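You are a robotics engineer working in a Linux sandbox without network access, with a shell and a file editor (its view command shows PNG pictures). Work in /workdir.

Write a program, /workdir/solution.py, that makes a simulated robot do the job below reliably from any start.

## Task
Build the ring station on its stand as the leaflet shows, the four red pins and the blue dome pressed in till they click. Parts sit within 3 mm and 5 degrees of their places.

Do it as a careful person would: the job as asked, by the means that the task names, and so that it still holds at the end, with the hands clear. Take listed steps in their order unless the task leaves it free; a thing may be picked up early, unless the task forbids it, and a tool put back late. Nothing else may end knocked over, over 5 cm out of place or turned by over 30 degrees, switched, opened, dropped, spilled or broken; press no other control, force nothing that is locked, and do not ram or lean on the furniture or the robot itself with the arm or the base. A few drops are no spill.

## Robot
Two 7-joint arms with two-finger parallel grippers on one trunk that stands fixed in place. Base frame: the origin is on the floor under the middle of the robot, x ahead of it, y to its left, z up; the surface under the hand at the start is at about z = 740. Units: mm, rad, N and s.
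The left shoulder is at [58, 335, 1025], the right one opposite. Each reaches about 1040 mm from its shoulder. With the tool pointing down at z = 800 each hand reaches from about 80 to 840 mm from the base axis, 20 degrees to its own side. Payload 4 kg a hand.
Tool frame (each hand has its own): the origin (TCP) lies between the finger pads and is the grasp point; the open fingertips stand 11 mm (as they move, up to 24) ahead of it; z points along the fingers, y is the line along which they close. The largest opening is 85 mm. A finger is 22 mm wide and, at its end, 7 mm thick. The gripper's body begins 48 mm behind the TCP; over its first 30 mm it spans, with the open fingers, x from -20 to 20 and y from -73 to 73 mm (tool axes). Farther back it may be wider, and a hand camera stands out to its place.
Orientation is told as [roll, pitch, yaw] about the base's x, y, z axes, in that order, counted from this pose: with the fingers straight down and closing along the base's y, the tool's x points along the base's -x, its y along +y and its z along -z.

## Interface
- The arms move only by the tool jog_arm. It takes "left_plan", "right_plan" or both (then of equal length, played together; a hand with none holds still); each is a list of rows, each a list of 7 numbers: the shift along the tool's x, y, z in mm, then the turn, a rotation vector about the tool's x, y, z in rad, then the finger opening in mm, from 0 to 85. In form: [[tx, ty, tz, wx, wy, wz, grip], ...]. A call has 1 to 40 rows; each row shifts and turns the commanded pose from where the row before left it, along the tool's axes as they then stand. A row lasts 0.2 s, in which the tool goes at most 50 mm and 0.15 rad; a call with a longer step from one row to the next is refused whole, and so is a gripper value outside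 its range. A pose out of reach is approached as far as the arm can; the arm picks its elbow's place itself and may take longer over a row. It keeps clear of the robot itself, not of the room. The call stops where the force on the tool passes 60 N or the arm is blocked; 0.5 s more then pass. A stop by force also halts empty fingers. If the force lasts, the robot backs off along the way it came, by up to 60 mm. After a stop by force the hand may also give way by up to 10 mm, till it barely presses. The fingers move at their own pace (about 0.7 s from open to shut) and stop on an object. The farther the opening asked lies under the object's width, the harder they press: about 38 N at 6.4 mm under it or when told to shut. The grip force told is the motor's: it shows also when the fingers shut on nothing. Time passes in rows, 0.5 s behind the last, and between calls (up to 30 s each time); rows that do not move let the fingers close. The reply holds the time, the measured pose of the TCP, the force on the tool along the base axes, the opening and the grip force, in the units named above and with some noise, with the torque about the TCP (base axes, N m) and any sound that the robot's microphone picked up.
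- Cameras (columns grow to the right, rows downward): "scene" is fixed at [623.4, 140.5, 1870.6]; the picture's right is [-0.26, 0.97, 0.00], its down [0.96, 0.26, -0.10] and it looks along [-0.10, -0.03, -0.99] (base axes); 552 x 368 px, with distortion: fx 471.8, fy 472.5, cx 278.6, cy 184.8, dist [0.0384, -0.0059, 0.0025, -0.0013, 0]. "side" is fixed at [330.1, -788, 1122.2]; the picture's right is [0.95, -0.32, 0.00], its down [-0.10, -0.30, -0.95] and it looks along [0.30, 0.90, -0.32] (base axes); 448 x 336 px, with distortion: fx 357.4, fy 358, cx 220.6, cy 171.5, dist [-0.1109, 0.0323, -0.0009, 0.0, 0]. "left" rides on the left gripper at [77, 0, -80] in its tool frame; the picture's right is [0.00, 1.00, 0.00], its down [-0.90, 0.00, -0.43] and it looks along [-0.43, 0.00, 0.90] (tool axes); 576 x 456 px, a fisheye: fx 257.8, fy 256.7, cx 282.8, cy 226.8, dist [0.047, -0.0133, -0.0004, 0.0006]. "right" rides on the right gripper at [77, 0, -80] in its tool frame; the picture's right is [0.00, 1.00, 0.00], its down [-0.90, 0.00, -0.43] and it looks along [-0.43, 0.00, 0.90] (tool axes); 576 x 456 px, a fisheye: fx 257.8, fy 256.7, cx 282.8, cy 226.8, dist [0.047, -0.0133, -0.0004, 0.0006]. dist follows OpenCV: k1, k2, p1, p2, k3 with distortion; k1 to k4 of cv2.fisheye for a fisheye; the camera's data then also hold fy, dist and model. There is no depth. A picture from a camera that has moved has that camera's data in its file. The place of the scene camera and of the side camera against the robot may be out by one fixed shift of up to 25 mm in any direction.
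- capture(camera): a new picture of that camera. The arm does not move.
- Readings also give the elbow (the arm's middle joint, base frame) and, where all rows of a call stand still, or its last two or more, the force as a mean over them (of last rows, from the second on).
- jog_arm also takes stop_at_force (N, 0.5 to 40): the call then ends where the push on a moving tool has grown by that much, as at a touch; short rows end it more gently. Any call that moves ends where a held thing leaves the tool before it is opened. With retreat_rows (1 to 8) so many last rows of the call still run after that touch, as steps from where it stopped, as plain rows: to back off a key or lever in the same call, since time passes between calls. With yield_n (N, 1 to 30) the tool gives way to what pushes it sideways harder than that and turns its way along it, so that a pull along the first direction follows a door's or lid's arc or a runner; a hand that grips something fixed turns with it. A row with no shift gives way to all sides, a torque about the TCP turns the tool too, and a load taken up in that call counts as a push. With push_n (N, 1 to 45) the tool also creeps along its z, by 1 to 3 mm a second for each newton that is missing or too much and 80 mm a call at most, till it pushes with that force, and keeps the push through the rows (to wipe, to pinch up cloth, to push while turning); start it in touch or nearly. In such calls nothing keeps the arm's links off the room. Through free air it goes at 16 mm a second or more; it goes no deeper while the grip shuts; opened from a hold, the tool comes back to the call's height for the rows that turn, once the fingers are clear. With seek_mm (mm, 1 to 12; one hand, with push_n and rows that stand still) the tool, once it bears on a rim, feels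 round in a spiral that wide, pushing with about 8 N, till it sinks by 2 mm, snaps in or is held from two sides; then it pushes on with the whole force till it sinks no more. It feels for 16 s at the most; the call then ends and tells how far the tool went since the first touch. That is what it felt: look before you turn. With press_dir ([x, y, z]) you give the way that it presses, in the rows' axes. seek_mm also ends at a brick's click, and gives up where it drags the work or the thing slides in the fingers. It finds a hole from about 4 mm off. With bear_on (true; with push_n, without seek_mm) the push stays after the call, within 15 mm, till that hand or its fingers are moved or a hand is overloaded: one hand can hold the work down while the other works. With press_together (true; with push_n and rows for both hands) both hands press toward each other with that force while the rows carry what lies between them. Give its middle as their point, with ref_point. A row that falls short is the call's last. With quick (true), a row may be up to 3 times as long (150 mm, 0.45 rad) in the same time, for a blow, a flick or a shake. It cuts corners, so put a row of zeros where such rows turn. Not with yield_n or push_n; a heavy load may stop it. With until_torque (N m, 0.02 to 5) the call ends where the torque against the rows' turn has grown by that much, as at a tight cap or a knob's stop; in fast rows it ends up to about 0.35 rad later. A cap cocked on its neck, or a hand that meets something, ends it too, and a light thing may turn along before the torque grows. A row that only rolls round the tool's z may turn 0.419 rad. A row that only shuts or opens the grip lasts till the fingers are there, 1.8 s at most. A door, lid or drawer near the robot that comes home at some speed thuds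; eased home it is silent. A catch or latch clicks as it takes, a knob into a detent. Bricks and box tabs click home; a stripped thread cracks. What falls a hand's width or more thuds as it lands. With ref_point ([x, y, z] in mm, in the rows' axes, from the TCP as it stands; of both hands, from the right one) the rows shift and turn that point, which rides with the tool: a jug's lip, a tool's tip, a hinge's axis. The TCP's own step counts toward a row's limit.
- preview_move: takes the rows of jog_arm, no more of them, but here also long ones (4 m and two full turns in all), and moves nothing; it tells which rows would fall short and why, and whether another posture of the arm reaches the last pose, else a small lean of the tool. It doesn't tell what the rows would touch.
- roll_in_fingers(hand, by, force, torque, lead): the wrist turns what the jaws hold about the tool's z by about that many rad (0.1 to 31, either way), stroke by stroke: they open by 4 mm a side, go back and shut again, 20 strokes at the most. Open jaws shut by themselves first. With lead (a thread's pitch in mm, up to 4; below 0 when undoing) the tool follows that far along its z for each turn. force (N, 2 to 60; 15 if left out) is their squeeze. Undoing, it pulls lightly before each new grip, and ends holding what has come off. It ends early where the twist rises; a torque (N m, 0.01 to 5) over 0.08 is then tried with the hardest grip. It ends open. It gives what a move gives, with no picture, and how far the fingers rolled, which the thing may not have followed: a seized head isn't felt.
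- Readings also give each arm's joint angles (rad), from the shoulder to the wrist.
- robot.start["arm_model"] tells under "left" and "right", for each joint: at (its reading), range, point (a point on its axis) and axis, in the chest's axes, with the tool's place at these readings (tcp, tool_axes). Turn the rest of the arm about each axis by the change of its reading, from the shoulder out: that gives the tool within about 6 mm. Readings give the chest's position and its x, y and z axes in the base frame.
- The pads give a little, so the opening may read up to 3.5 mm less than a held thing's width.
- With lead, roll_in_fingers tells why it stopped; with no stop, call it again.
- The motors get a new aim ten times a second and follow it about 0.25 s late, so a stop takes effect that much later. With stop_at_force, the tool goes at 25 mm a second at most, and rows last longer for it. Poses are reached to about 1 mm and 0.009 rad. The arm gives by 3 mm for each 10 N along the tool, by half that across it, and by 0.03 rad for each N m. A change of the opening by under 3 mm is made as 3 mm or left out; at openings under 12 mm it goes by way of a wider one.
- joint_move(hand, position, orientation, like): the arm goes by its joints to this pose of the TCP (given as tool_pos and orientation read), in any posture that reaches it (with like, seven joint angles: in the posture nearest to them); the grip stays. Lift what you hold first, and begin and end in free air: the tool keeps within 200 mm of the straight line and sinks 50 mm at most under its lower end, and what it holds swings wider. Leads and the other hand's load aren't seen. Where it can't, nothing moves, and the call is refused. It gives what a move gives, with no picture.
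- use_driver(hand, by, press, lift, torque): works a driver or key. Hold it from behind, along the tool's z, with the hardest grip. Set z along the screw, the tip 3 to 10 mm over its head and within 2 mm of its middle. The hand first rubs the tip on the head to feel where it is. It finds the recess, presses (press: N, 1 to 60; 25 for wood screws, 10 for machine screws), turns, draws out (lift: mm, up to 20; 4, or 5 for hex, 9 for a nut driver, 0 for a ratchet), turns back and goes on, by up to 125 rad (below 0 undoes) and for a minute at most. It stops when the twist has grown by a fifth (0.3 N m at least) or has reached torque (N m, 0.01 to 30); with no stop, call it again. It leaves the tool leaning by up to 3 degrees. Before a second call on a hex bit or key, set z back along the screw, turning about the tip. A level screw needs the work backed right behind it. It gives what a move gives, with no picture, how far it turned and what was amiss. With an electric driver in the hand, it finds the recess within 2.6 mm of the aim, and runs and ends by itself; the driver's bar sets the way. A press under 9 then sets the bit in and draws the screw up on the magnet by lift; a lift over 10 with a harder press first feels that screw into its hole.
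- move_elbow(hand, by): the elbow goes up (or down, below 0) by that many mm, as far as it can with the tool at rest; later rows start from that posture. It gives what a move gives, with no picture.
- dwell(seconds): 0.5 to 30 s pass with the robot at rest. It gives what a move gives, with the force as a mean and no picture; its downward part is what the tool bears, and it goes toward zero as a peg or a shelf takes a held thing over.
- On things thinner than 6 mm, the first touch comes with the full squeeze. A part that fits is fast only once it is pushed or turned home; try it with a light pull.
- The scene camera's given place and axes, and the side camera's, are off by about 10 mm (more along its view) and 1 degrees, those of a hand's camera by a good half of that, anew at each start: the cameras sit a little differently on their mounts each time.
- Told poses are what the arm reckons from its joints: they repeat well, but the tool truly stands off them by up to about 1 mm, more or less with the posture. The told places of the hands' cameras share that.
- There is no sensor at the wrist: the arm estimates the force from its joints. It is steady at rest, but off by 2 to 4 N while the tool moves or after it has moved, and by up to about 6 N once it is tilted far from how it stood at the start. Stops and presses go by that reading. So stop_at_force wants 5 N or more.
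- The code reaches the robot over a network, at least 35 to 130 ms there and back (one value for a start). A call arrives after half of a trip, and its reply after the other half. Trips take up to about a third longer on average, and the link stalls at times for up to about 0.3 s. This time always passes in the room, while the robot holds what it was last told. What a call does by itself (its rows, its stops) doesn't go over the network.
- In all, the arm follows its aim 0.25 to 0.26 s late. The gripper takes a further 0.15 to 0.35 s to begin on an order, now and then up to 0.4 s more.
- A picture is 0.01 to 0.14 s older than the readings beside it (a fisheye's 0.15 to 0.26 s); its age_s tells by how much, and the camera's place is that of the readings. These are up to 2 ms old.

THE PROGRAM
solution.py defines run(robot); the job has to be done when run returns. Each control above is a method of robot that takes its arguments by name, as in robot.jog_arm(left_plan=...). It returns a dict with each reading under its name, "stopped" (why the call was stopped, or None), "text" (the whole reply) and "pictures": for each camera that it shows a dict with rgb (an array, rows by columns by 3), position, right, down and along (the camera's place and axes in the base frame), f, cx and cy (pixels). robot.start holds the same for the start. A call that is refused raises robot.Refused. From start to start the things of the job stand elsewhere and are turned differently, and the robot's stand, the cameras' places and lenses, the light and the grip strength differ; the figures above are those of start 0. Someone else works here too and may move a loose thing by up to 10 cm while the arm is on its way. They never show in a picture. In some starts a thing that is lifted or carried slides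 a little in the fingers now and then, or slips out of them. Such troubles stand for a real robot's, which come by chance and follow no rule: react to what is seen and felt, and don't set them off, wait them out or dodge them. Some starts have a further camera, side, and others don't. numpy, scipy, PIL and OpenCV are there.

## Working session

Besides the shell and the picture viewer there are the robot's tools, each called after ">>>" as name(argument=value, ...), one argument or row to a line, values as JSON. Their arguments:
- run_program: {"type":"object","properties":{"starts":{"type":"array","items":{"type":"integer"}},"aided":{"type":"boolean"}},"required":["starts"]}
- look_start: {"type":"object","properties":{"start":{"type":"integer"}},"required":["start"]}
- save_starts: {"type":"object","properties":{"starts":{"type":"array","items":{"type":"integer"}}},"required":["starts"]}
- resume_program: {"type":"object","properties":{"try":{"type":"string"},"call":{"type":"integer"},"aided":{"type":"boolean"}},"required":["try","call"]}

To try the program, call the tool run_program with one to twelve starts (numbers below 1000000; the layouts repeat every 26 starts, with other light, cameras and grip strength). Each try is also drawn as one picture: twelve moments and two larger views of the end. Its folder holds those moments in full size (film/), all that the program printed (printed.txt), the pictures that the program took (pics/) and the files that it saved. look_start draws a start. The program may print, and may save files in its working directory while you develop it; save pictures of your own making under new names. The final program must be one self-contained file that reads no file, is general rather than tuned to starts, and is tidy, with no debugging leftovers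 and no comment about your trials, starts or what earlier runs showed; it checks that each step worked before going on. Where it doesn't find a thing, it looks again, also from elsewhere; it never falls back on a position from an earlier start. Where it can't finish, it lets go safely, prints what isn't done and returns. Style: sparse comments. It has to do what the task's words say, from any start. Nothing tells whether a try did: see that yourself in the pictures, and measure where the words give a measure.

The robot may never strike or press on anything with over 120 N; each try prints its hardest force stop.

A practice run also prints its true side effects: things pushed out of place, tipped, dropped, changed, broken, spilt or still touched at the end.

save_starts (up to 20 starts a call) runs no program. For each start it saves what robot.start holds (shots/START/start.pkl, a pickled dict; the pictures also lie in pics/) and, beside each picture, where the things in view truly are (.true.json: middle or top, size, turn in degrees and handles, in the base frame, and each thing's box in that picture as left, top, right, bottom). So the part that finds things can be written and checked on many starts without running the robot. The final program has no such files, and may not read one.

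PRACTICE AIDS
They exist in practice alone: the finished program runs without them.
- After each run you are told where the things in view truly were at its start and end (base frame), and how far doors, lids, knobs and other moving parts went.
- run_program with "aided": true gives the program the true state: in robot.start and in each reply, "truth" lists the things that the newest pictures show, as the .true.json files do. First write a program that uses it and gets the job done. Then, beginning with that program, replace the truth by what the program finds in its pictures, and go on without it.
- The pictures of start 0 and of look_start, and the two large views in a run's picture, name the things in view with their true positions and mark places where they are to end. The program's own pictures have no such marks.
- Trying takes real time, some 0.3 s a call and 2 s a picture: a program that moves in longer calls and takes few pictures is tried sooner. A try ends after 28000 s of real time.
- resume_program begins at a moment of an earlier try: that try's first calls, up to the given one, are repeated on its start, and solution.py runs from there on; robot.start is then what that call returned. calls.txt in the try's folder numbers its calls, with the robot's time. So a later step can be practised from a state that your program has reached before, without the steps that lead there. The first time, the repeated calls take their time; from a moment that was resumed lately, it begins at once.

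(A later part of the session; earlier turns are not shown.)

```bash
cd /workdir && cat src/h_eyes.py
```

```text
# ---------------------------------------------------------------- finding parts

def tints_on(views, part):
    """The tints of the part's surface wherever the views show it."""
    skin, found = part.skin, [np.zeros((0, 3))]
    for view in views:
        own = view.depths(skin, 1)
        inner = cv2.erode(np.uint8(cv2.erode(own, np.ones((2, 2))) < 1e4), np.ones((2, 2)))
        shown = skin[view.sees(skin, np.where(inner, np.minimum(view.depth, own - 7), 0))]
        found.append(view.tints(shown))
    return np.vstack(found)


def verdict(views, kind, fit):
    """How well a fit explains the views, by edges and by colour."""
    tints = tints_on(views, Part(kind, fit.pose))
    if len(tints) < 10 or fit.count < 20:
        return 0.0
    return fit.score * float(ramp(paints(tints)[:, kind.paint].mean(), 0.1, 0.45))


def best_views(views, point, most=3):
    def slant(view):
        ray = view.pose[:3, 3] - point
        return np.linalg.norm(ray) * (np.linalg.norm(ray) / ray[2]) ** 2 * (1 if view.sees(point) else 2)
    views = sorted((view for view in views if view.framed(view.project(point))), key=slant)
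    return [view for view in views[:most] if slant(view) < 2.5 * slant(views[0])]


class Overview:
    """The paints on the table from above, put together from some views."""
    CELL = 2.5

    def __init__(self, views, cell):
        self.views, self.floor = views, cell.floor
        ticks = [np.arange(low, high, self.CELL) for low, high in zip(*(cell.stand[:2, 3] + TABLE_SPAN))]
        self.grid = np.dstack([*np.meshgrid(*ticks, indexing="ij"), np.zeros([len(t) for t in ticks])])
        self.grid[..., 2] = cv2.GaussianBlur(np.minimum(cell.floor.under(self.grid), cell.stand[2, 3]), (0, 0), 3) + 11
        self.paints, total = np.zeros_like(self.grid), np.full(self.grid.shape[:2], 1e-12)
        for view in views:
            hidden = np.minimum(view.depth, view.depths(cell.fixed)) - 9
            ray = view.pose[:3, 3] - self.grid
            distance = np.linalg.norm(ray, axis=2)
            shown = ray[..., 2] > 0.5 * distance
            shown[shown] = view.sees(self.grid[shown], hidden)
            weight = (ray[shown, 2] / distance[shown]) ** 8 / distance[shown] ** 2
            self.paints[shown] += weight[:, None] * paints(view.tints(self.grid[shown]))
            total[shown] += weight
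        self.paints = np.float32(self.paints / total[..., None])
        self.erase(carry(cell.stand, cell.shape.skin))

    def footprint(self, points, corner, size, widen=1):
        cells = np.round((points[:, :2] - corner) / self.CELL).astype(int)
        mask = np.zeros(size, np.uint8)
        mask[tuple(np.clip(cells, 0, np.array(size) - 1).T)] = 1
        return cv2.dilate(mask, np.ones((widen, widen), np.uint8)) > 0

    def erase(self, points):
        self.paints[self.footprint(points, self.grid[0, 0, :2], self.grid.shape[:2], 5)] = 0

    def hints(self, kind, lying):
        """Poses at which the paint has the part's outline, the likeliest first."""
        half = int(kind.reach / self.CELL) + 5
        paint, poses, answers = self.paints[..., kind.paint], [], []
        for yaw in kind.yaws:
            poses.append(spin(yaw * Z) @ lying)
            inside, near, far = (self.footprint(carry(poses[-1], kind.shape.skin), -half * self.CELL,
                                                (2 * half + 1,) * 2, widen) for widen in (1, 3, 7))
            stencil = inside / inside.sum() - (far ^ near) / (far ^ near).sum()
            answers.append(cv2.filter2D(paint, -1, np.float32(stencil)))
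        best, which = np.max(answers, 0), np.argmax(answers, 0)
        peaks = np.argwhere((best > 0.25) & (best == cv2.dilate(best, np.ones((7, 7), np.uint8))))
        for i, j in sorted(peaks, key=lambda peak: -best[tuple(peak)])[:24]:
            T = pose(self.grid[i, j]) @ poses[which[i, j]]
            covered = self.footprint(carry(T, kind.shape.skin), self.grid[0, 0, :2], self.grid.shape[:2])
            if self.paints[covered, kind.paint].mean() > 0.25:
                yield T

    def resting(self, kind, T):
        """The ways in which the part may rest there: flat, or tipped over the board's edge."""
        skin = carry(T, kind.shape.skin)
        under = self.floor.under(skin)
        if np.ptp(under) < 1:
            return [(raised(T, -self.floor.gap(skin)), FLAT)]
        slope = np.linalg.lstsq(skin[:, :2] - skin[:, :2].mean(0), under - under.mean(), rcond=None)[0]
        axis = np.cross(unit([*slope, 0]), Z)
        tipped = [nudged(T, np.r_[0, 0, 0, angle * axis]) for angle in (0, 0.15, 0.35)]
        return [(raised(P, -self.floor.gap(carry(P, kind.shape.skin))), TIPPED) for P in tipped]

    def find(self, kind):
        """Yields parts of this outline, each with the views that show it."""
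        for hint in self.hints(kind, kind.lying):
            views = best_views(self.views, hint[:3, 3])
            fit, spread = max(((Fit(views, kind.shape, T, spread, (8, 5, 3)), spread)
                               for T, spread in self.resting(kind, hint)), key=lambda pair: pair[0].score)
            if verdict(views, kind, fit) > 0.45:
                part = Part(kind, fit.pose, spread)
                self.erase(part.skin)
                yield part, views

    def blots(self, kind):
        """Spots with paint of this kind that no known part accounts for, the largest first."""
        paint = cv2.GaussianBlur(self.paints[..., kind.paint], (0, 0), 2 if kind.paint == RED else 3.5)
        peaks = (paint > 0.25) & (paint == cv2.dilate(paint, np.ones((31, 31), np.uint8)))
        return list(self.grid[peaks][np.argsort(-paint[peaks])])


def likely_poses(views, kind, point, floor):
    """Poses near the point, in any attitude, at which the part would cast the views' strange edges."""
    cell, size, ways = 3.0, np.array([100, 100, 42]), 8
    corner = np.r_[point[:2] - size[:2] * cell / 2, floor.heights.min()]
    grid = corner + cell * np.moveaxis(np.indices(size), 0, -1)
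    above = grid[..., 2] > floor.under(grid) - cell
    strides, pad = np.array([size[1] * size[2], size[2], 1]), int(kind.reach / cell + 5) * size[1] * size[2]

    def way_of(angle):
        return np.round(angle / np.pi * ways).astype(int) % ways

    evidence = []
    for view in views:
        rays, angles, worth = view.strange_edges(kind.paint)
        eye, volume = view.pose[:3, 3], np.zeros((ways, *size), np.float32)
        for z in corner[2] + cell * np.arange(size[2]):
            cells = np.round((eye + rays * (z - eye[2]) / np.minimum(rays[:, 2:], -0.05) - corner) / cell).astype(int)
            inside = ((cells >= 0) & (cells < size)).all(1)
            np.maximum.at(volume, (way_of(angles[inside]), *cells[inside].T), worth[inside])
        for axis in range(3):
            volume = np.maximum(volume, 0.55 * np.maximum(np.roll(volume, 1, axis), np.roll(volume, -1, axis)))
        evidence.append(np.pad(np.uint8(15.9 * volume * above).reshape(ways, -1), ((0, 0), (pad, pad))))
    outline = Shape()
    outline.edges = kind.shape.edges[::len(kind.shape.edges) // 170]
    found = []
    for R in kind.attitudes():
        votes = np.zeros(size.prod(), np.uint16)
        for view, volume in zip(views, evidence):
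            ray = unit(point - view.pose[:3, 3])
            places, directions, _ = outline.seen_from(kind.middle - 220 * ray @ R)
            some = np.linspace(0, len(places) - 1, 16).astype(int)
            shifts = pad + np.round((places[some] - kind.middle) @ R.T / cell).astype(int) @ strides
            part = np.zeros(len(votes), np.uint8)
            for way, shift in zip(way_of(level_heading(ray, directions[some] @ R.T)), shifts):
                part += volume[way, shift:shift + len(part)]
            votes += part
        best = votes.argmax()
        found.append((votes[best], pose(grid.reshape(-1, 3)[best] - R @ kind.middle, R)))
    poses, marks = [], np.zeros((0, 12, 3))
    for _, T in sorted(found, key=first, reverse=True)[:600]:
        mark = carry(T, kind.shape.skin[np.linspace(0, len(kind.shape.skin) - 1, 12).astype(int)])
        if (np.linalg.norm(marks - mark, axis=2).max(1) > kind.reach / 6).all():
            poses.append(T)
            marks = np.vstack([marks, [mark]])
    return poses[:40]


def hole_depth(views, T, angle):
    """How much darker a beam's upper face is at that angle than beside it."""
    face = np.sign(T[2, 2])
    points = carry(T, polar(RING, angle + np.array([0, -0.075, 0.075]), BRICK * (face > 0)) - RING * X)
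    shades = [view.tints(points)[:, 2] for view in views
              if view.sees(points).all() and face * unit(view.pose[:3, 3] - points[0]) @ T[:3, 2] > 0.3]
    return np.median([min(shade[1:]) - shade[0] for shade in shades] or [0])


def right_side(views, kind, T):
    """A beam's pose, turned over if its pin hole shows on the other side."""
    mirrored = hole_depth(views, T, -kind.pin_hole) - hole_depth(views, T, kind.pin_hole)
    log('  mirrored', kind.name, mirrored)  # DEV
    return T @ kind.flip if mirrored > 0.2 else T


class Stock(Cell):
    """Keeps track of the loose parts."""

    def __init__(self, robot):
        super().__init__(robot)
        self.kinds = make_kinds()

    def missing(self, kind):
        held = [arm.part for arm in self.arms if arm.part]
        return kind.count - sum(part.kind is kind for part in self.loose + self.placed + held)

    def wanted(self):
        """The outlines to look for; both beams have the same."""
        grey, white, pin, cross, drum, dome = self.kinds
        return [kind for kind in (cross, grey, drum, dome, pin) if self.missing(kind) or kind is grey and self.missing(white)]

    def enter(self, part, views):
        """Lists a part that these views show."""
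        grey, white = self.kinds[:2]
        if part.kind is grey:
            blueness, _, light = np.median(tints_on(views, part), 0)
            holes = [max(hole_depth(views, part.pose, side * kind.pin_hole) for side in (1, -1)) for kind in (grey, white)]
            if holes[1] - holes[0] + light - 3 * blueness > 0.7 or part.spread is LODGED and not self.missing(grey):
                part.kind = white
            part.pose = right_side(views, part.kind, part.pose)
        if self.missing(part.kind):
            self.loose.append(part)
            log('found', part.kind.name, part.middle, part.kind.tilt(part.pose))  # DEV

    def overview(self, views):
        overview = Overview(views, self)
        for part in self.loose:
            overview.erase(part.skin)
        return overview

    def take_stock(self, views):
        """Adds the lying parts in these views that are not known yet."""
        if self.wanted():
            overview = self.overview(views)
            for kind in self.wanted():
                for part, shown in overview.find(kind):
                    self.enter(part, shown)
        self.chart()

    def lose(self, point):
        self.gone.append(np.array(point))
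        self.chart()

    def doubt(self, part):
        """Forgets what was known of a part, so that it is looked for anew."""
        if part in self.placed:
            self.placed.remove(part)
            self.lose(carry(self.stand, part.middle))
        else:
            self.loose.remove(part)
            self.lose(part.middle)

    def track(self, view):
        """Measures the loose parts near the camera anew; notices those that were moved."""
        for part in list(self.loose):
            distance = np.linalg.norm(part.middle - view.pose[:3, 3])
            if distance > 260 or view.sees(part.skin).mean() < 0.6:
                continue
            guess = raised(part.pose, -self.floor.gap(part.skin) * (part.spread is FLAT))
            fit = Fit([view], part.kind.shape, guess, part.spread, (8, 5, 3))
            if verdict([view], part.kind, fit) < (0.2 if part.spread is LODGED else 0.4):
                log('lost', part.kind.name, part.middle, fit.score, verdict([view], part.kind, fit))  # DEV
                self.doubt(part)
            elif distance < 210:
                part.pose = fit.pose
        self.take_stock([view])

    def sweep(self, arm, points):
        self.make_way(arm)
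        return [self.look(arm, carry(self.stand, [x, y * arm.sign, -5]), 290, turns=[0]) for x, y in points]

    def survey(self):
        """Finds the stand, calibrates both cameras on it and looks over the table."""
        self.locate_stand()
        views = []
        for arm in self.arms[::-1]:
            self.make_way(arm)
            views += self.calibrate(arm) + self.sweep(arm, SURVEY_POINTS)
        self.take_stock(views)

    def circle_round(self, point, twist):
        """Views of the point from four sides, with the known things' edges set aside."""
        arm = min(self.arms, key=lambda arm: np.linalg.norm(point - arm.chain.shoulder))
        self.make_way(arm)
        views = [self.look(arm, point, 215, turns=[turn, 0.7 * turn]) for turn in np.array([-2, -0.7, 0.7, 2]) + twist]
        for view in views:
            self.hide_behind(view)
        if self.near_stand(point):
            self.stand_in(views)
        for view in views:
            view.explain(self.shape, self.stand)
            for part in self.placed:
                view.explain(part.kind.shape, self.stand @ part.pose)
            for part in self.loose:
                view.explain(part.kind.shape, part.pose)
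        return views

    def rummage(self, views, kind, point):
        """A part near the point, however it has come to rest; None if none is seen."""
        found = []
        for T in likely_poses(views, kind, point, self.floor):
            fit = Fit(views, kind.shape, T, (3, 3, 3, 0.12, 0.12, 0.12), (7, 4, 3))
            sunk = -self.floor.gap(carry(fit.pose, kind.shape.skin))
            found.append((verdict(views, kind, fit) * min(1, fit.count / (30 * len(views))) * ramp(sunk, 9, 3), fit.pose))
        found.sort(key=first, reverse=True)  # DEV
        log('rummage', kind.name, [(round(s, 2), carry(T, kind.middle).round().tolist()) for s, T in found[:3]])  # DEV
        for view in views: keep('rum', view, [(kind.shape, found[0][1])])  # DEV
        score, T = max(found, key=first)
        return Part(kind, T, LODGED) if score > 0.33 else None

    def level(self, part):
        """Takes a part that seems to lie flat and free as lying exactly so."""
        kind, skin = part.kind, part.skin
        if (kind.tilt(part.pose) < 0.1 and np.ptp(self.floor.under(skin)) < 1 and abs(self.floor.gap(skin)) < 2.5
                and not self.at_stand(part)):
            axis = np.abs(kind.lying[2, ::2]).argmin() * 2
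            T = spin((heading(part.pose[:3, axis]) - heading(kind.lying[:3, axis])) * Z) @ kind.lying
            T = pose(part.middle - carry(T, kind.middle)) @ T
            part.pose, part.spread = raised(T, -self.floor.gap(carry(T, kind.shape.skin))), FLAT

    def look_round(self, point, twist):
        """Looks closely for missing parts near the point."""
        views = self.circle_round(point, twist)
        checkviews(self, views, point)  # DEV
        for kind in self.wanted():
            part = self.rummage(views, kind, point)
            if part and np.linalg.norm((part.middle - point)[:2]) > 60:
                views, point = self.circle_round(part.middle, twist), part.middle
                part = self.rummage(views, kind, point)
            if part:
                self.level(part)
                self.enter(part, views)
        self.take_stock(views)

    def search(self, kind, again):
        """Looks for missing parts: where they were last seen, then for this kind all over the table."""
        twist = 0.3 * (again % 3 - 1)
        while self.gone:
            if self.wanted():
                self.look_round(self.gone[-1], twist)
            self.gone.pop()
        blots = [self.stand[:3, 3] + 15 * Z]
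        for arm in self.arms:
            if self.missing(kind):
                views = self.sweep(arm, SURVEY_POINTS + polar(45, 2.1 * again)[:2])
                self.take_stock(views)
                blots = self.overview(views).blots(kind)[:2] + blots
        for point in blots:
            if self.missing(kind):
                self.look_round(point, -twist)
        self.chart()
```

```bash
cd /workdir && cat src/j_work.py
```

```text
# ---------------------------------------------------------------- handling

# How far a held part may be from where it was gripped, along and about the tool's axes.
GRIPPED, SLID = (1.5, 0.5, 1.0, 0.006, 0.03, 0.015), (6, 0.5, 5, 0.008, 0.25, 0.08)
HARDEST_PRESS = 36
TRIES_PER_PART = 14


def in_hand(view, kind, gripped):
    """Fit of a held part, and whether it has slid in the fingers."""
    axes, guess = view.tool[:3, :3], view.tool @ gripped
    pads = view.tool @ pose(16 * Z)
    moves = np.block([[axes, np.cross(axes.T, guess[:3, 3] - pads[:3, 3]).T], [np.zeros((3, 3)), axes]])
    tight, wide = (np.linalg.inv(moves @ np.diag(np.square(spread)) @ moves.T) for spread in (GRIPPED, SLID))
    fit = Fit([view], kind.shape, guess, tight, (6, 4, 3))
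    log(' hand', fit.score, fit.count, offset(gripped, inv(view.tool) @ fit.pose) * [1, 1, 1, 100, 100, 100], v=2)  # DEV
    if kind.paint == RED:
        return fit, False  # A pin's tilt does not show from here; it is felt at the hole.
    starts = [pads @ pose([x, 0, z], rot(pitch * Y)) @ inv(pads) @ guess
              for x, z, pitch in itertools.product((0, -5, 5), (0, 5), (0, -0.2, 0.2, -0.45, 0.45))]
    slid = max((Fit([view], kind.shape, guess, wide, (8, 5, 3), start) for start in starts), key=lambda fit: fit.score)
    places = [view.project(carry(T, kind.shape.skin)) for T in (fit.pose, slid.pose)]
    apart = np.percentile(np.linalg.norm(places[0] - places[1], axis=1), 90)
    if slid.score > fit.score + 0.05: log('  slid', slid.score, offset(gripped, inv(view.tool) @ slid.pose) * [1, 1, 1, 100, 100, 100], 'apart', apart)  # DEV
    return (slid, True) if slid.score > fit.score + 0.07 and apart > 2 else (fit, False)


class Builder(Planner):
    def feel(self, arm, T, force=8, step=1.5):
        """Goes slowly to T, but not against that force; returns by how much the hand fell short."""
        way = unit(offset(arm.aim, T)[:3])
        arm.line(T, step, stop_at_force=force)
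        log(' feel', force, offset(arm.at, T)[:3], arm.force, bool(arm.stopped), v=2)  # DEV
        return offset(arm.at, T)[:3] @ way

    def take(self, pick):
        arm, part, kind = pick.arm, pick.site.part, pick.site.part.kind
        self.make_way(arm)
        arm.fingers(pick.opening)
        self.travel(arm, pick.tool @ pose(-STANDOFF * Z))
        before = part.pose  # DEV
        view = self.snap(arm)
        self.hide_behind(view)
        self.track(view)
        keep('pick', view, [(kind.shape, part.pose)])  # DEV
        pick = self.reach_at(arm, kind, pick.grasp, Site(part.pose, self.grounds(part), part), pick.turn)
        if part not in self.loose or not pick:
            raise Trouble(f"the {kind.name} does not lie as expected")
        arm.fingers(pick.opening)
        near = pick.tool @ pose((-STANDOFF if part.spread is LODGED else -22) * Z)
        if not arm.line(near) or self.feel(arm, pick.tool, step=2) > 3:
            arm.line(pick.tool @ pose(-STANDOFF * Z), 10)
            self.doubt(part)
            raise Trouble(f"the fingers met something at the {kind.name}")
        arm.fingers(0)
        log(' took', offset(before, part.pose)[:3], 'opening', arm.opening, arm.squeeze, arm.force, v=2)  # DEV
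        grasp = pick.grasp
        least, most = (1, grasp.width + 4) if grasp.makeshift else (grasp.width - 4, grasp.width + 2.5)
        if not least < arm.opening < most:
            self.let_go(arm, pick.opening)
            self.doubt(part)
            raise Trouble(f"the fingers did not get hold of the {kind.name}")
        self.loose.remove(part)
        astray = (inv(arm.at) @ part.pose @ pick.turn @ grasp.pose)[:3, 3]
        arm.part, arm.grasp = part, grasp
        arm.held = arm.gripped = pose(astray * [1, 0, 1]) @ inv(grasp.pose)
        if part.spread is LODGED and self.at_stand(part):
            self.work_loose(arm, pick.opening)
        self.chart()

    def work_loose(self, arm, opening):
        """Draws the held part out from under whatever overhangs it, and lifts it gently."""
        skin, hand = arm.part.skin[::2], carry(arm.aim, body_points(arm.opening))
        roof, stand = self.floor.plus(self.built(), 2), self.floor.plus([self.fixed], 0)
        both = stand.plus(self.built(), 0)
        shifts = [0 * X] + [polar(far, angle, 1) for far in range(6, 50, 4) for angle in np.arange(24) * TURN / 24]
        for shift in shifts:
            if roof.gap(skin + shift) > -14 and (not shift.any() or all(
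                    both.gap(hand + share * shift) > 0 and stand.gap(skin + share * shift) > -4 for share in (0.3, 0.6, 1))):
                break
        else:
            shift = shifts[0]
        log(' loose', shift)  # DEV
        if shift.any() and self.feel(arm, pose(shift) @ arm.aim, 6) > 4 or self.feel(arm, raised(arm.aim, 50), 7, 3) > 6:
            kind = arm.part.kind
            self.lose(carry(arm.at @ arm.held, kind.middle))
            self.let_go(arm, opening)
            raise Trouble(f"the {kind.name} is caught on the stand")

    def let_go(self, arm, opening):
        arm.fingers(opening)
        arm.part = None
        arm.line(arm.chain.drawn_in(raised(arm.aim, 40)), 20)

    def sight(self, arm):
        """Takes a picture and measures from it how the part sits in the hand."""
        view, kind = self.snap(arm), arm.part.kind
        arm.mind_load()
        fit, slid = in_hand(view, kind, arm.gripped)
        keep('hand', view, [(kind.shape, fit.pose)])  # DEV
        if fit.score < 0.3:
            raise Trouble(f"the {kind.name} is not in the hand as expected")
        arm.held = inv(view.tool) @ fit.pose
        if slid:
            arm.gripped = arm.held
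        view.cover(carry(fit.pose, kind.shape.skin))
        return view

    def line_up(self, arm, place, height):
        """Brings the held part over its place by sight; returns the aim at which it would be home."""
        for step in range(4):
            view = self.sight(arm)
            self.hide_behind(view)
            home = self.stand_in([view]) @ place @ inv(arm.held)
            miss = offset(view.tool @ arm.held, home @ arm.held)
            home = nudged(arm.aim, offset(view.tool, home))
            log(' miss', miss * [1, 1, 1, 100, 100, 100], v=2)  # DEV
            near = step and np.linalg.norm(miss[:2]) < 0.8 and np.linalg.norm(miss[3:]) < 0.02
            if not arm.through(*(raised(home, height + above) for above in ((2.5,) if near else (10, 7, 4.5)))):
                raise Trouble(f"could not bring the {arm.part.kind.name} over its place")
            if near:
                break
        return home

    def wiggle(self, arm, radius):
        """Presses down lightly while the hand goes round in a small spiral."""
        share = np.linspace(0, 1, 22)
        steps = np.diff(polar(radius * np.minimum(1.4 * share, 6 - 6 * share).clip(0, 1), 2.5 * TURN * share), axis=0)
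        axes = arm.aim[:3, :3]
        arm.jog([[*(step @ axes), 0, 0, 0, arm.grip] for step in steps], push_n=10, press_dir=(-Z @ axes).tolist())
        log(' wiggle', offset(arm.aim, arm.at)[:3], arm.force, arm.stopped)  # DEV
        arm.aim = raised(arm.aim, arm.at[2, 3] - arm.aim[2, 3])
        arm.mind_load()

    def install(self, end):
        arm, part, kind = end.arm, end.arm.part, end.arm.part.kind
        place = end.site.place
        dev_drop(self, arm, raised(self.stand @ place @ end.turn @ inv(arm.held), kind.entry + 14))  # DEV
        self.travel(arm, raised(self.stand @ place @ end.turn @ inv(arm.held), kind.entry + 14))
        beyond, leeway = (7, 5) if kind.proud else (1, 3)
        for attempt in range(3):
            home = self.line_up(arm, place @ end.turn, kind.entry)
            high = self.feel(arm, raised(home, kind.proud - beyond), 12 - 4 * bool(kind.proud)) - beyond
            if high < -leeway:
                arm.line(raised(home, kind.entry + 10), 5)
                raise Trouble(f"the {kind.name} went past its hole")
            if high > leeway:
                self.wiggle(arm, 0.8 + 0.6 * attempt)
            if arm.at[2, 3] < home[2, 3] + kind.proud + leeway:
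                break
            arm.line(raised(home, kind.entry + 10), 5)
        else:
            raise Trouble(f"the {kind.name} did not go onto its place")
        arm.line(raised(arm.aim, max(0, arm.at[2, 3] - arm.aim[2, 3] - 1)))
        self.let_go(arm, end.opening)
        part.pose = place
        self.placed.append(part)
        if not kind.proud and not self.sits(arm, part):
            self.doubt(part)
            raise Trouble(f"the {kind.name} does not sit on its place")

    def sits(self, arm, part):
        """Does a picture show the part on its place?"""
        view = self.snap(arm)
        keep('placed', view, [])  # DEV
        self.hide_behind(view, part)
        bare = view.depth
        self.hide_behind(view)
        seat = self.stand_in([view]) @ part.pose
        view.depth = bare
        fit = Fit([view], part.kind.shape, seat, (0.5, 0.5, 5, 0.03, 0.03, 0.02), (10, 6, 3))
        keep(None, view, [(part.kind.shape, fit.pose)])  # DEV
        off = offset(seat, fit.pose)
        log(' placed', fit.score, off * [1, 1, 1, 100, 100, 100], v=1)  # DEV
        return fit.score > 0.38 and off[2] < 4.5 + 2 * part.kind.clicks and np.linalg.norm(off[3:5]) < 0.06

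    def pressing_pose(self, top, again):
        """The hand that can press most nearly upright there, and its pose with the shut fingertips on that point."""
        options = []
        for arm, lean in itertools.product(self.arms, (0, 0.1, 0.2, 0.3, 0.45)):
            away = unit((top - arm.chain.shoulder) * [1, 1, 0])
            T = hand_pose(top, heading(-away) + np.pi / 2 * (again % 2) * (lean == 0), lean * np.cross(away, Z))
            T = T @ pose([10 * (lean > 0), 0, -fingertip(0)])
            if arm.chain.slack(T) > 20 and arm.chain.posture(raised(T, 30)) is not None:
                options.append((lean + np.linalg.norm(arm.aim[:3, 3] - top) / 3000 + 0.1 * self.snags["press", arm], arm, T))
        if not options:
            raise Trouble("no hand reaches the spot to press on")
        return min(options, key=first)[1:]

    def press(self, part):
        """Presses the part home till it clicks. The arm's give is steered out, as a push askew would jam it."""
        top = np.r_[part.pose[:2, 3], part.skin[:, 2].max()]
        again, spot = self.snags["press"], carry(self.stand, top)
        arm, T = self.pressing_pose(spot, again)
        self.snags.update(["press", ("press", arm)])
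        self.make_way(arm)
        T = pose(carry(self.stand, top) - spot) @ T
        arm.fingers(0)
        self.travel(arm, raised(T, part.kind.proud + 9))
        arm.pause()
        free = arm.force[2]
        for _ in range(30):
            arm.shift(-1.2 * offset(T, arm.at)[:3] * [1, 1, 0] - 2.5 * Z, step=2, rest=1)
            high, force = offset(T, arm.at)[2], arm.force[2] - free
            part.fast |= high < 5 and ("snap" in arm.text or "click" in arm.text)
            log('   step', offset(T, arm.aim)[:3], offset(T, arm.at)[:3], force, [l for l in arm.text.splitlines() if 'heard' in l])  # DEV
            if force > (14 if part.fast else HARDEST_PRESS) or high < -5:
                break
        part.fast |= abs(high) < 2 and force > HARDEST_PRESS and again > 1
        log(' press', arm.side, T[:3, 2], part.fast, high, force)  # DEV
        arm.line(raised(T, high + 2), 8)
        arm.line(raised(T, 30))
        if not part.fast:
            if high < -5 or again > 2:
                self.doubt(part)
            raise Trouble(f"the {part.kind.name} did not click")

    def set_down(self, end, unsure):
        """Lays the held part on a spare spot; `unsure` if it is not known how it will lie."""
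        arm, part = end.arm, end.arm.part
        lying = end.site.pose @ end.turn
        self.travel(arm, raised(lying @ inv(arm.held), 25))
        if not unsure:
            self.sight(arm)
            arm.line(raised(lying @ inv(arm.held), 10))
        self.feel(arm, raised(lying @ inv(arm.held), -0.5))
        high_up = self.floor.gap(carry(arm.aim, body_points(80))) > 25
        self.let_go(arm, 80 if high_up else end.opening + 4)
        if unsure:
            self.lose(carry(lying, part.kind.middle) * [1, 1, 0] + (self.bench[2, 3] + BOARD) * Z)
        else:
            part.pose, part.spread = lying, FLAT
            self.loose.append(part)
            view = self.snap(arm)
            self.track(view)
            keep('down', view, [(part.kind.shape, self.loose[-1].pose)])  # DEV

    def recover(self):
        """After a mishap: lifts the hands clear and frees them."""
        for arm in self.arms:
            arm.pause(1)
            if arm.part and arm.opening < 1:
                self.lose(carry(arm.at @ arm.held, arm.part.kind.middle) * [1, 1, 0] + self.bench[2, 3] * Z)
                arm.part = None
            arm.line(arm.chain.drawn_in(self.aloft(arm.body(), arm.aim)), 15)
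            if arm.part:
                end = self.lay(arm, arm.part.kind, arm.grasp, self.spare_sites(arm.part.kind))
                if not end:
                    raise Trouble(f"found no spot to lay the {arm.part.kind.name} down")
                self.set_down(end, True)

    def advance(self, kind, again):
        """One move toward having all parts of this kind in place."""
        if self.gone or self.missing(kind) and not any(part.kind is kind for part in self.loose):
            self.search(kind, again)
            self.count_seated(kind)
        unpressed = [part for part in self.placed if not part.fast]
        if unpressed:
            self.press(unpressed[0])
        elif self.vacant(kind):
            pick, end = self.plan(kind)
            self.snags.update([pick.arm, pick.grasp, pick.site.part])
            self.take(pick)
            if end.site.place is not None:
                self.install(end)
            else:
                self.set_down(end, pick.grasp.makeshift)

    def made(self, kind):
        return sum(part.kind is kind and part.fast for part in self.placed)

    def add_all(self, kind):
        tries, trouble = 0, None
        while self.made(kind) < kind.count:
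            if tries > TRIES_PER_PART:
                raise trouble or Trouble(f"the {kind.name} could not be brought to its place")
            before = self.made(kind)
            try:
                if trouble:
                    self.recover()
                trouble = None
                checkpoint(self)  # DEV
                self.advance(kind, tries)
            except Trouble as mishap:
                log('TROUBLE', mishap)  # DEV
                trouble = mishap
            tries += 1
            if self.made(kind) > before:
                tries = 0
                self.snags.clear()

    def build(self):
        if self.bench is None: self.survey()  # DEV
        for kind in self.kinds:
            self.add_all(kind)

    def withdraw(self):
        """Lays down whatever is held and takes the hands out of the way."""
        for step in (self.recover, *(functools.partial(self.park, arm) for arm in self.arms)):
            try:
                step()
            except Trouble as trouble:
                print("while clearing the hands:", trouble)


def run(robot):
    builder = Builder(robot)
    if robot.start.get('t', 0) > 1: builder = resumed(robot)  # DEV
    try:
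        builder.build()
    except Trouble as trouble:
        left = [f"{kind.count - builder.made(kind)} x {kind.name}" for kind in builder.kinds
                if builder.made(kind) < kind.count]
        print(f"Stopped, as {trouble}. Not in place: {', '.join(left)}.")
    if builder.bench is not None:
        builder.withdraw()
```

```bash
cd /workdir && ls runs/018_start101 | grep -v '^k[0-9]\|^ck_' | head -20; ls runs/018_start101/film; for s in 101 102 103 104 105 106 107 108; do echo $s; cat runs/018_start$s/printed.txt | tail -3; done
```

```text
calls.txt
film
film.png
log.txt
pics
printed.txt
rum_890.pkl
solution.py
00_0s.png
01_42s.png
02_71s.png
03_116s.png
04_170s.png
05_235s.png
06_295s.png
07_425s.png
08_589s.png
09_766s.png
10_855s.png
11_960s.png
101
102
103
104
105
106
107
108
```

View /workdir/start0/pics/000_scene.png

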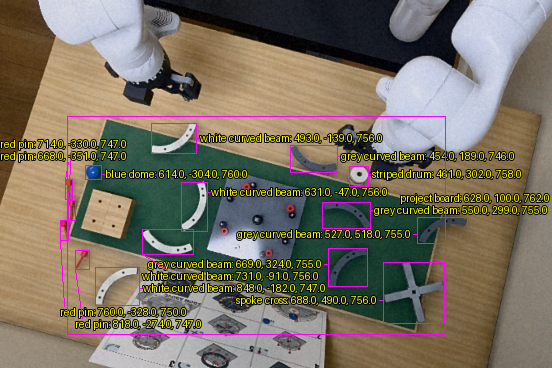

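View /workdir/runs/018_start106/film.png

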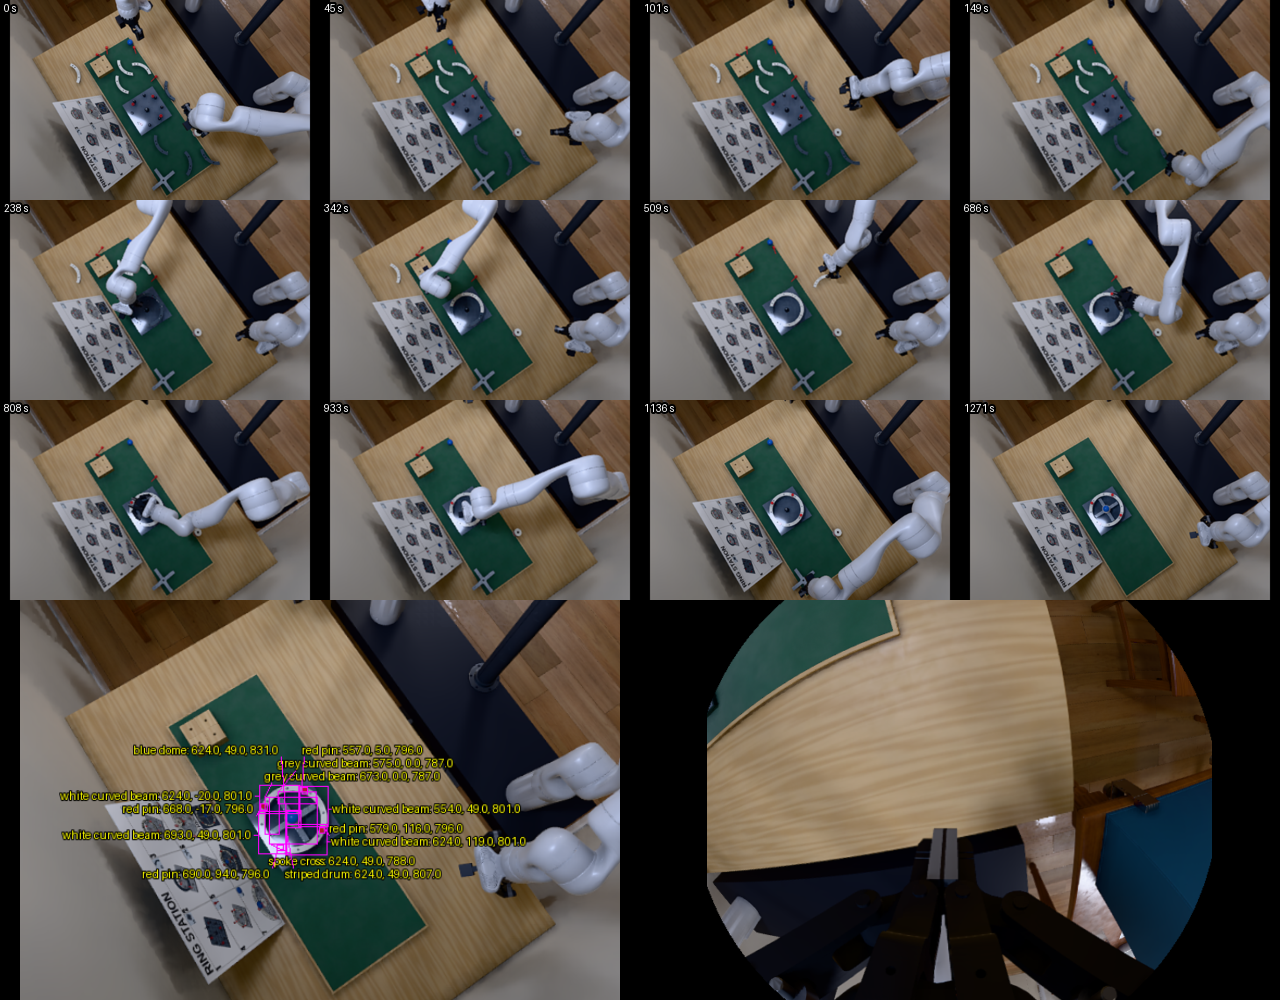

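```bash
cd /workdir && cat lg.sh; sh lg.sh 018_start106 540 900 "step|hand|stand" | cut -c1-190
```

```text
# usage: lg.sh run from to [regex to drop]
awk -v a=$2 -v b=$3 '$1+0>=a && $1+0<=b' runs/$1/log.txt | grep -v -E "${4:-^zzz}" | sed -E 's/([0-9]\.[0-9])[0-9]([],])/\1\2/g; s/, / /g' | cut -c1-170
548 lost red pin [624.8 -364.4 756.0] 0.07 0.0
552  feel 8 [-0.4 -0.0 0.2] [2.6 -0.7 0.8] False
553  took [0.3 0.4 0.1] opening 13.5 38.8 [2.8 -0.8 0.7]
564  miss [3.2 0.0 -47.7 0.7 0.4 0.0]
566  miss [-0.4 0.0 -37.4 0.3 -0.2 -0.0]
569  feel 8 [-0.0 -0.0 -26.9] [3.5 -3.8 1.7] True
574  wiggle [0.3 0.5 -0.4] [2.1 -3.1 10.8] None
576  miss [0.2 -0.5 -36.7 0.2 0.5 0.3]
578  miss [-0.0 0.4 -38.4 -0.2 -0.2 0.2]
581  feel 8 [-0.1 -0.5 -21.8] [1.8 -3.6 1.4] True
586  wiggle [0.6 1.0 -0.5] [1.5 -3.9 9.2] None
588  miss [0.4 0.3 -41.4 -0.1 -0.1 -0.4]
591  miss [-0.6 -0.8 -38.1 -0.2 -0.0 0.4]
593  miss [0.3 0.1 -37.4 -0.1 -0.1 -0.4]
596  feel 8 [0.7 -0.0 -20.8] [2.4 -2.9 3.6] True
601  wiggle [0.6 0.7 0.0] [2.5 -5.0 9.2] None
602 TROUBLE the red pin did not go onto its place
620  feel 8 [0.3 0.6 -1.2] [2.9 -1.1 3.6] False
650 truth []
650 rummage red pin [(np.float64(0.8) [553.0 -147.0 756.0]) (np.float64(0.8) [553.0 -147.0 756.0]) (np.float64(0.8) [553.0 -147.0 756.0])]
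650 found red pin [552.5 -147.4 755.8] 0.0
650 found red pin [647.8 -379.7 751.3] 0.04
650 plan red pin right cost 0.81 g 9 from [544.8 -160.8 776.5] [0.2 0.4 -0.8] 25.75 to [549.3 21.3 833.4] [0.4 -0.7 -0.5] tilt 1.57
664  feel 8 [-0.1 0.1 -0.2] [1.5 -1.6 0.0] False
666  took [-0.2 0.1 0.3] opening 13.5 38.4 [1.9 -1.4 -0.1]
676  miss [-0.7 1.7 -48.2 1.6 1.0 -0.4]
679  miss [-0.2 -0.3 -37.6 0.2 0.3 0.4]
682  feel 8 [0.1 -0.7 -27.9] [3.6 -3.9 1.9] True
686  wiggle [0.3 1.0 -0.4] [4.3 -2.3 9.4] None
688  miss [0.3 -0.3 -36.7 0.2 -0.0 -0.1]
691  miss [-0.5 0.2 -37.6 0.1 -0.1 -0.2]
694  feel 8 [-0.1 -0.5 -21.7] [2.7 -3.7 1.3] True
698  wiggle [0.9 0.7 -0.1] [2.7 -4.4 10.5] None
700  miss [0.7 -0.0 -42.0 -0.2 -0.0 0.1]
703  miss [-0.4 0.7 -37.3 -0.0 0.0 0.1]
706  miss [-0.0 -0.8 -37.6 -0.0 0.1 0.1]
708  miss [-0.3 0.6 -37.1 -0.0 0.1 0.1]
711  feel 8 [0.1 0.5 -20.3] [2.5 -3.1 3.1] True
716  wiggle [1.0 0.0 -0.2] [3.5 -3.1 8.7] None
717 TROUBLE the red pin did not go onto its place
734  feel 8 [0.0 0.4 -0.7] [2.9 0.7 2.1] False
766 truth []
766 rummage red pin [(np.float64(0.73) [400.0 122.0 747.0]) (np.float64(0.72) [400.0 122.0 747.0]) (np.float64(0.72) [400.0 122.0 747.0])]
766 found red pin [399.9 122.4 746.8] 0.0
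766 plan red pin left cost 0.64 g 6 from [407.8 109.1 767.4] [-0.2 0.4 -0.8] 25.75 to [660.8 0.7 833.3] [0.4 -0.7 -0.5] tilt 1.57
783  feel 8 [0.0 0.1 -0.1] [-1.1 -2.9 2.1] False
785  took [-1.0 0.7 -0.6] opening 13.5 39.3 [-1.7 -3.3 1.5]
796  miss [-2.5 -2.3 -46.9 0.6 0.2 -0.7]
798  miss [0.0 1.9 -37.1 -0.7 -0.5 -0.2]
801  miss [-0.4 -0.2 -37.3 0.0 -0.0 0.2]
805  feel 8 [0.0 0.1 -10.2] [0.6 0.6 -2.1] True
836  press left [0.0 -0.0 -1.0] True 0.2 16.2
839 plan red pin right cost 1.25 g 6 from [636.6 -390.6 771.8] [0.4 0.4 -0.8] 25.75 to [669.9 89.0 833.3] [0.8 0.2 -0.5] tilt 1.57
858 lost red pin [647.8 -379.7 751.3] 0.27 0.03
858 TROUBLE the red pin does not lie as expected
883 truth []
883 rummage red pin [(np.float64(0.76) [649.0 -388.0 747.0]) (np.float64(0.75) [649.0 -388.0 747.0]) (np.float64(0.75) [649.0 -388.0 747.0])]
883 found red pin [648.8 -387.7 746.8] 0.0
883 plan red pin left cost 1.46 g 9 from [474.0 -82.8 777.3] [0.5 0.2 -0.8] 25.75 to [588.9 133.6 833.4] [-0.4 -0.7 -0.5] tilt 1.57
```

```bash
cd /workdir && sh lg.sh 018_start106 555 605 "step" | cut -c1-190;  sh lg.sh 018_start106 900 1090 "step" | cut -c1-190; ls runs/018_start106 | grep -E 'k[0-9]+_(hand|placed)_(5[5-9]|6[789]|70|10[3-7])'
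```

```text
564  hand 0.65 107 [-0.1 -0.2 0.4 0.0 -0.8 -0.5]
564  stand 0.48 512 [3.2 -0.6 -0.9 -0.1 0.0 0.6]
564  miss [3.2 0.0 -47.7 0.7 0.4 0.0]
566  hand 0.67 107 [-0.1 -0.2 0.5 0.0 -0.9 -0.4]
566  stand 0.46 544 [-0.2 -0.2 -0.9 -0.1 -0.0 -0.1]
566  miss [-0.4 0.0 -37.4 0.3 -0.2 -0.0]
569  feel 8 [-0.0 -0.0 -26.9] [3.5 -3.8 1.7] True
574  wiggle [0.3 0.5 -0.4] [2.1 -3.1 10.8] None
576  hand 0.7 107 [-0.0 -0.2 0.4 0.0 -1.2 -0.3]
576  stand 0.46 543 [-0.0 0.1 -0.8 -0.0 0.1 -0.0]
576  miss [0.2 -0.5 -36.7 0.2 0.5 0.3]
578  hand 0.69 107 [-0.0 -0.2 0.4 0.0 -1.4 -0.4]
578  stand 0.44 568 [-0.0 0.0 -0.8 -0.0 0.0 -0.0]
578  miss [-0.0 0.4 -38.4 -0.2 -0.2 0.2]
581  feel 8 [-0.1 -0.5 -21.8] [1.8 -3.6 1.4] True
586  wiggle [0.6 1.0 -0.5] [1.5 -3.9 9.2] None
588  hand 0.69 107 [-0.0 -0.2 0.4 0.0 -1.3 -0.4]
588  stand 0.47 551 [0.1 -0.1 -0.8 -0.0 0.0 0.0]
588  miss [0.4 0.3 -41.4 -0.1 -0.1 -0.4]
591  hand 0.68 107 [-0.0 -0.2 0.4 0.0 -1.3 -0.3]
591  stand 0.46 559 [-0.1 -0.2 -0.8 -0.0 0.0 -0.0]
591  miss [-0.6 -0.8 -38.1 -0.2 -0.0 0.4]
593  hand 0.68 107 [-0.0 -0.2 0.4 0.0 -1.2 -0.3]
593  stand 0.45 552 [0.1 0.3 -0.9 -0.0 0.0 0.0]
593  miss [0.3 0.1 -37.4 -0.1 -0.1 -0.4]
596  feel 8 [0.7 -0.0 -20.8] [2.4 -2.9 3.6] True
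601  wiggle [0.6 0.7 0.0] [2.5 -5.0 9.2] None
602 TROUBLE the red pin did not go onto its place
902  feel 8 [-0.3 -0.5 0.0] [-1.1 -0.8 -0.4] False
904  took [0.8 0.0 1.1] opening 14.1 38.6 [-1.4 -0.8 -0.3]
904 detour left [589.5 134.3 865.9]
916  hand 0.67 106 [-0.7 -0.0 0.0 -0.0 -1.3 0.1]
916  stand 0.52 690 [-0.6 0.6 -0.0 0.3 -0.1 -0.0]
916  miss [-0.5 0.9 -47.3 1.7 -0.4 -0.3]
918  hand 0.64 107 [-0.6 -0.1 0.0 -0.0 -0.5 0.3]
918  stand 0.51 617 [0.1 0.0 0.1 0.2 -0.1 0.0]
918  miss [0.3 -0.0 -37.6 -0.9 0.3 0.6]
923  feel 8 [-0.1 0.2 -7.2] [0.6 -2.0 3.4] True
950  press left [0.0 0.0 -1.0] True -0.12 14.2
952 plan red pin right cost 3.09 g 10 from [632.2 -394.6 767.7] [0.6 0.2 -0.7] 21.75 to [546.9 -11.1 835.8] [0.3 0.6 -0.7] tilt 1.57
971  feel 8 [-0.1 -0.1 0.3] [1.9 -0.6 1.0] False
972  took [1.4 1.0 -0.2] opening 13.5 39.4 [1.7 -0.4 0.7]
974 refused 2 it found no way there; nothing moved [-0.4 0.7 -0.0 2.0 -1.9 0.5 -0.5] [0.3 0.5 0.0 1.9 -1.6 0.4 2.2]
989  hand 0.67 54 [-0.1 -0.1 -0.6 -0.0 0.6 -0.2]
989  stand 0.65 482 [0.2 -0.0 0.6 -0.0 0.0 0.1]
989  miss [-0.0 0.8 -46.8 -0.4 0.8 0.1]
992  hand 0.67 54 [-0.1 -0.1 -0.7 -0.0 0.3 -0.2]
992  stand 0.64 475 [-0.0 0.1 0.4 -0.0 -0.0 -0.0]
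992  miss [0.1 -0.1 -37.1 -0.0 -0.4 0.0]
997  feel 8 [-0.1 -0.3 -3.8] [3.3 -1.4 1.9] True
1028  press right [0.0 0.0 -1.0] True -0.17 14.7
1031 plan red pin right cost 5.2 g 6 from [686.0 -372.6 777.5] [-0.0 0.5 -0.8] 18.75 to [669.1 89.5 833.4] [0.8 0.2 -0.5] tilt 1.57
1042  feel 8 [0.3 -0.3 -1.4] [2.0 -0.7 -0.1] False
1044  took [-1.7 0.2 -0.2] opening 14.1 38.3 [2.0 -0.7 0.1]
1056  hand 0.68 78 [-0.1 -0.2 -0.6 0.0 0.7 -0.3]
1056  stand 0.58 81 [0.5 -0.8 0.2 -0.0 0.0 -0.1]
1056  miss [0.8 -0.7 -47.0 0.3 1.1 -0.2]
1058  hand 0.71 78 [-0.0 -0.2 -0.5 -0.0 1.3 -0.4]
1058  stand 0.7 97 [0.0 0.3 0.3 -0.0 -0.0 -0.0]
1058  miss [-0.0 0.0 -37.4 -0.4 0.4 -0.3]
1061  feel 8 [-1.1 -0.7 -25.1] [1.4 -0.3 0.2] True
1066  wiggle [0.9 1.0 -20.0] [0.3 -2.4 10.4] None
k047_hand_564.jpg
k048_hand_566.jpg
k049_hand_576.jpg
k050_hand_578.jpg
k051_hand_588.jpg
k052_hand_591.jpg
k053_hand_593.jpg
k059_hand_676.jpg
k060_hand_679.jpg
k061_hand_688.jpg
k062_hand_691.jpg
k063_hand_700.jpg
k064_hand_703.jpg
k065_hand_706.jpg
k066_hand_708.jpg
k087_hand_1056.jpg
k088_hand_1058.jpg
```

```bash
cd /workdir && cat ks.py; C=260 CY=480 python ks.py 018_start106 48 50 53 60 62 66
```

```text
import os,sys,glob,cv2
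from devlib import tile
run=sys.argv[1];ims=[]
for k in sys.argv[2:]:
    f=glob.glob(f'runs/{run}/k{int(k):03d}_*')[0];im=cv2.imread(f)
    c=int(os.environ.get("C",350));cy=int(os.environ.get("CY",500));im=cv2.resize(im[cy-c:cy+c,576-c:576+c],(700,700),interpolation=cv2.INTER_CUBIC) if len(sys.argv)>3 else im
    if len(sys.argv)>6: im=cv2.resize(im,None,fx=.7,fy=.7,interpolation=cv2.INTER_AREA)
    cv2.putText(im,f.split('/')[-1][:-4],(5,20),0,.6,(0,255,255),2);ims.append(im)
tile(ims,min(len(ims),2 if len(ims)<5 else 3),'v/a.png')
```

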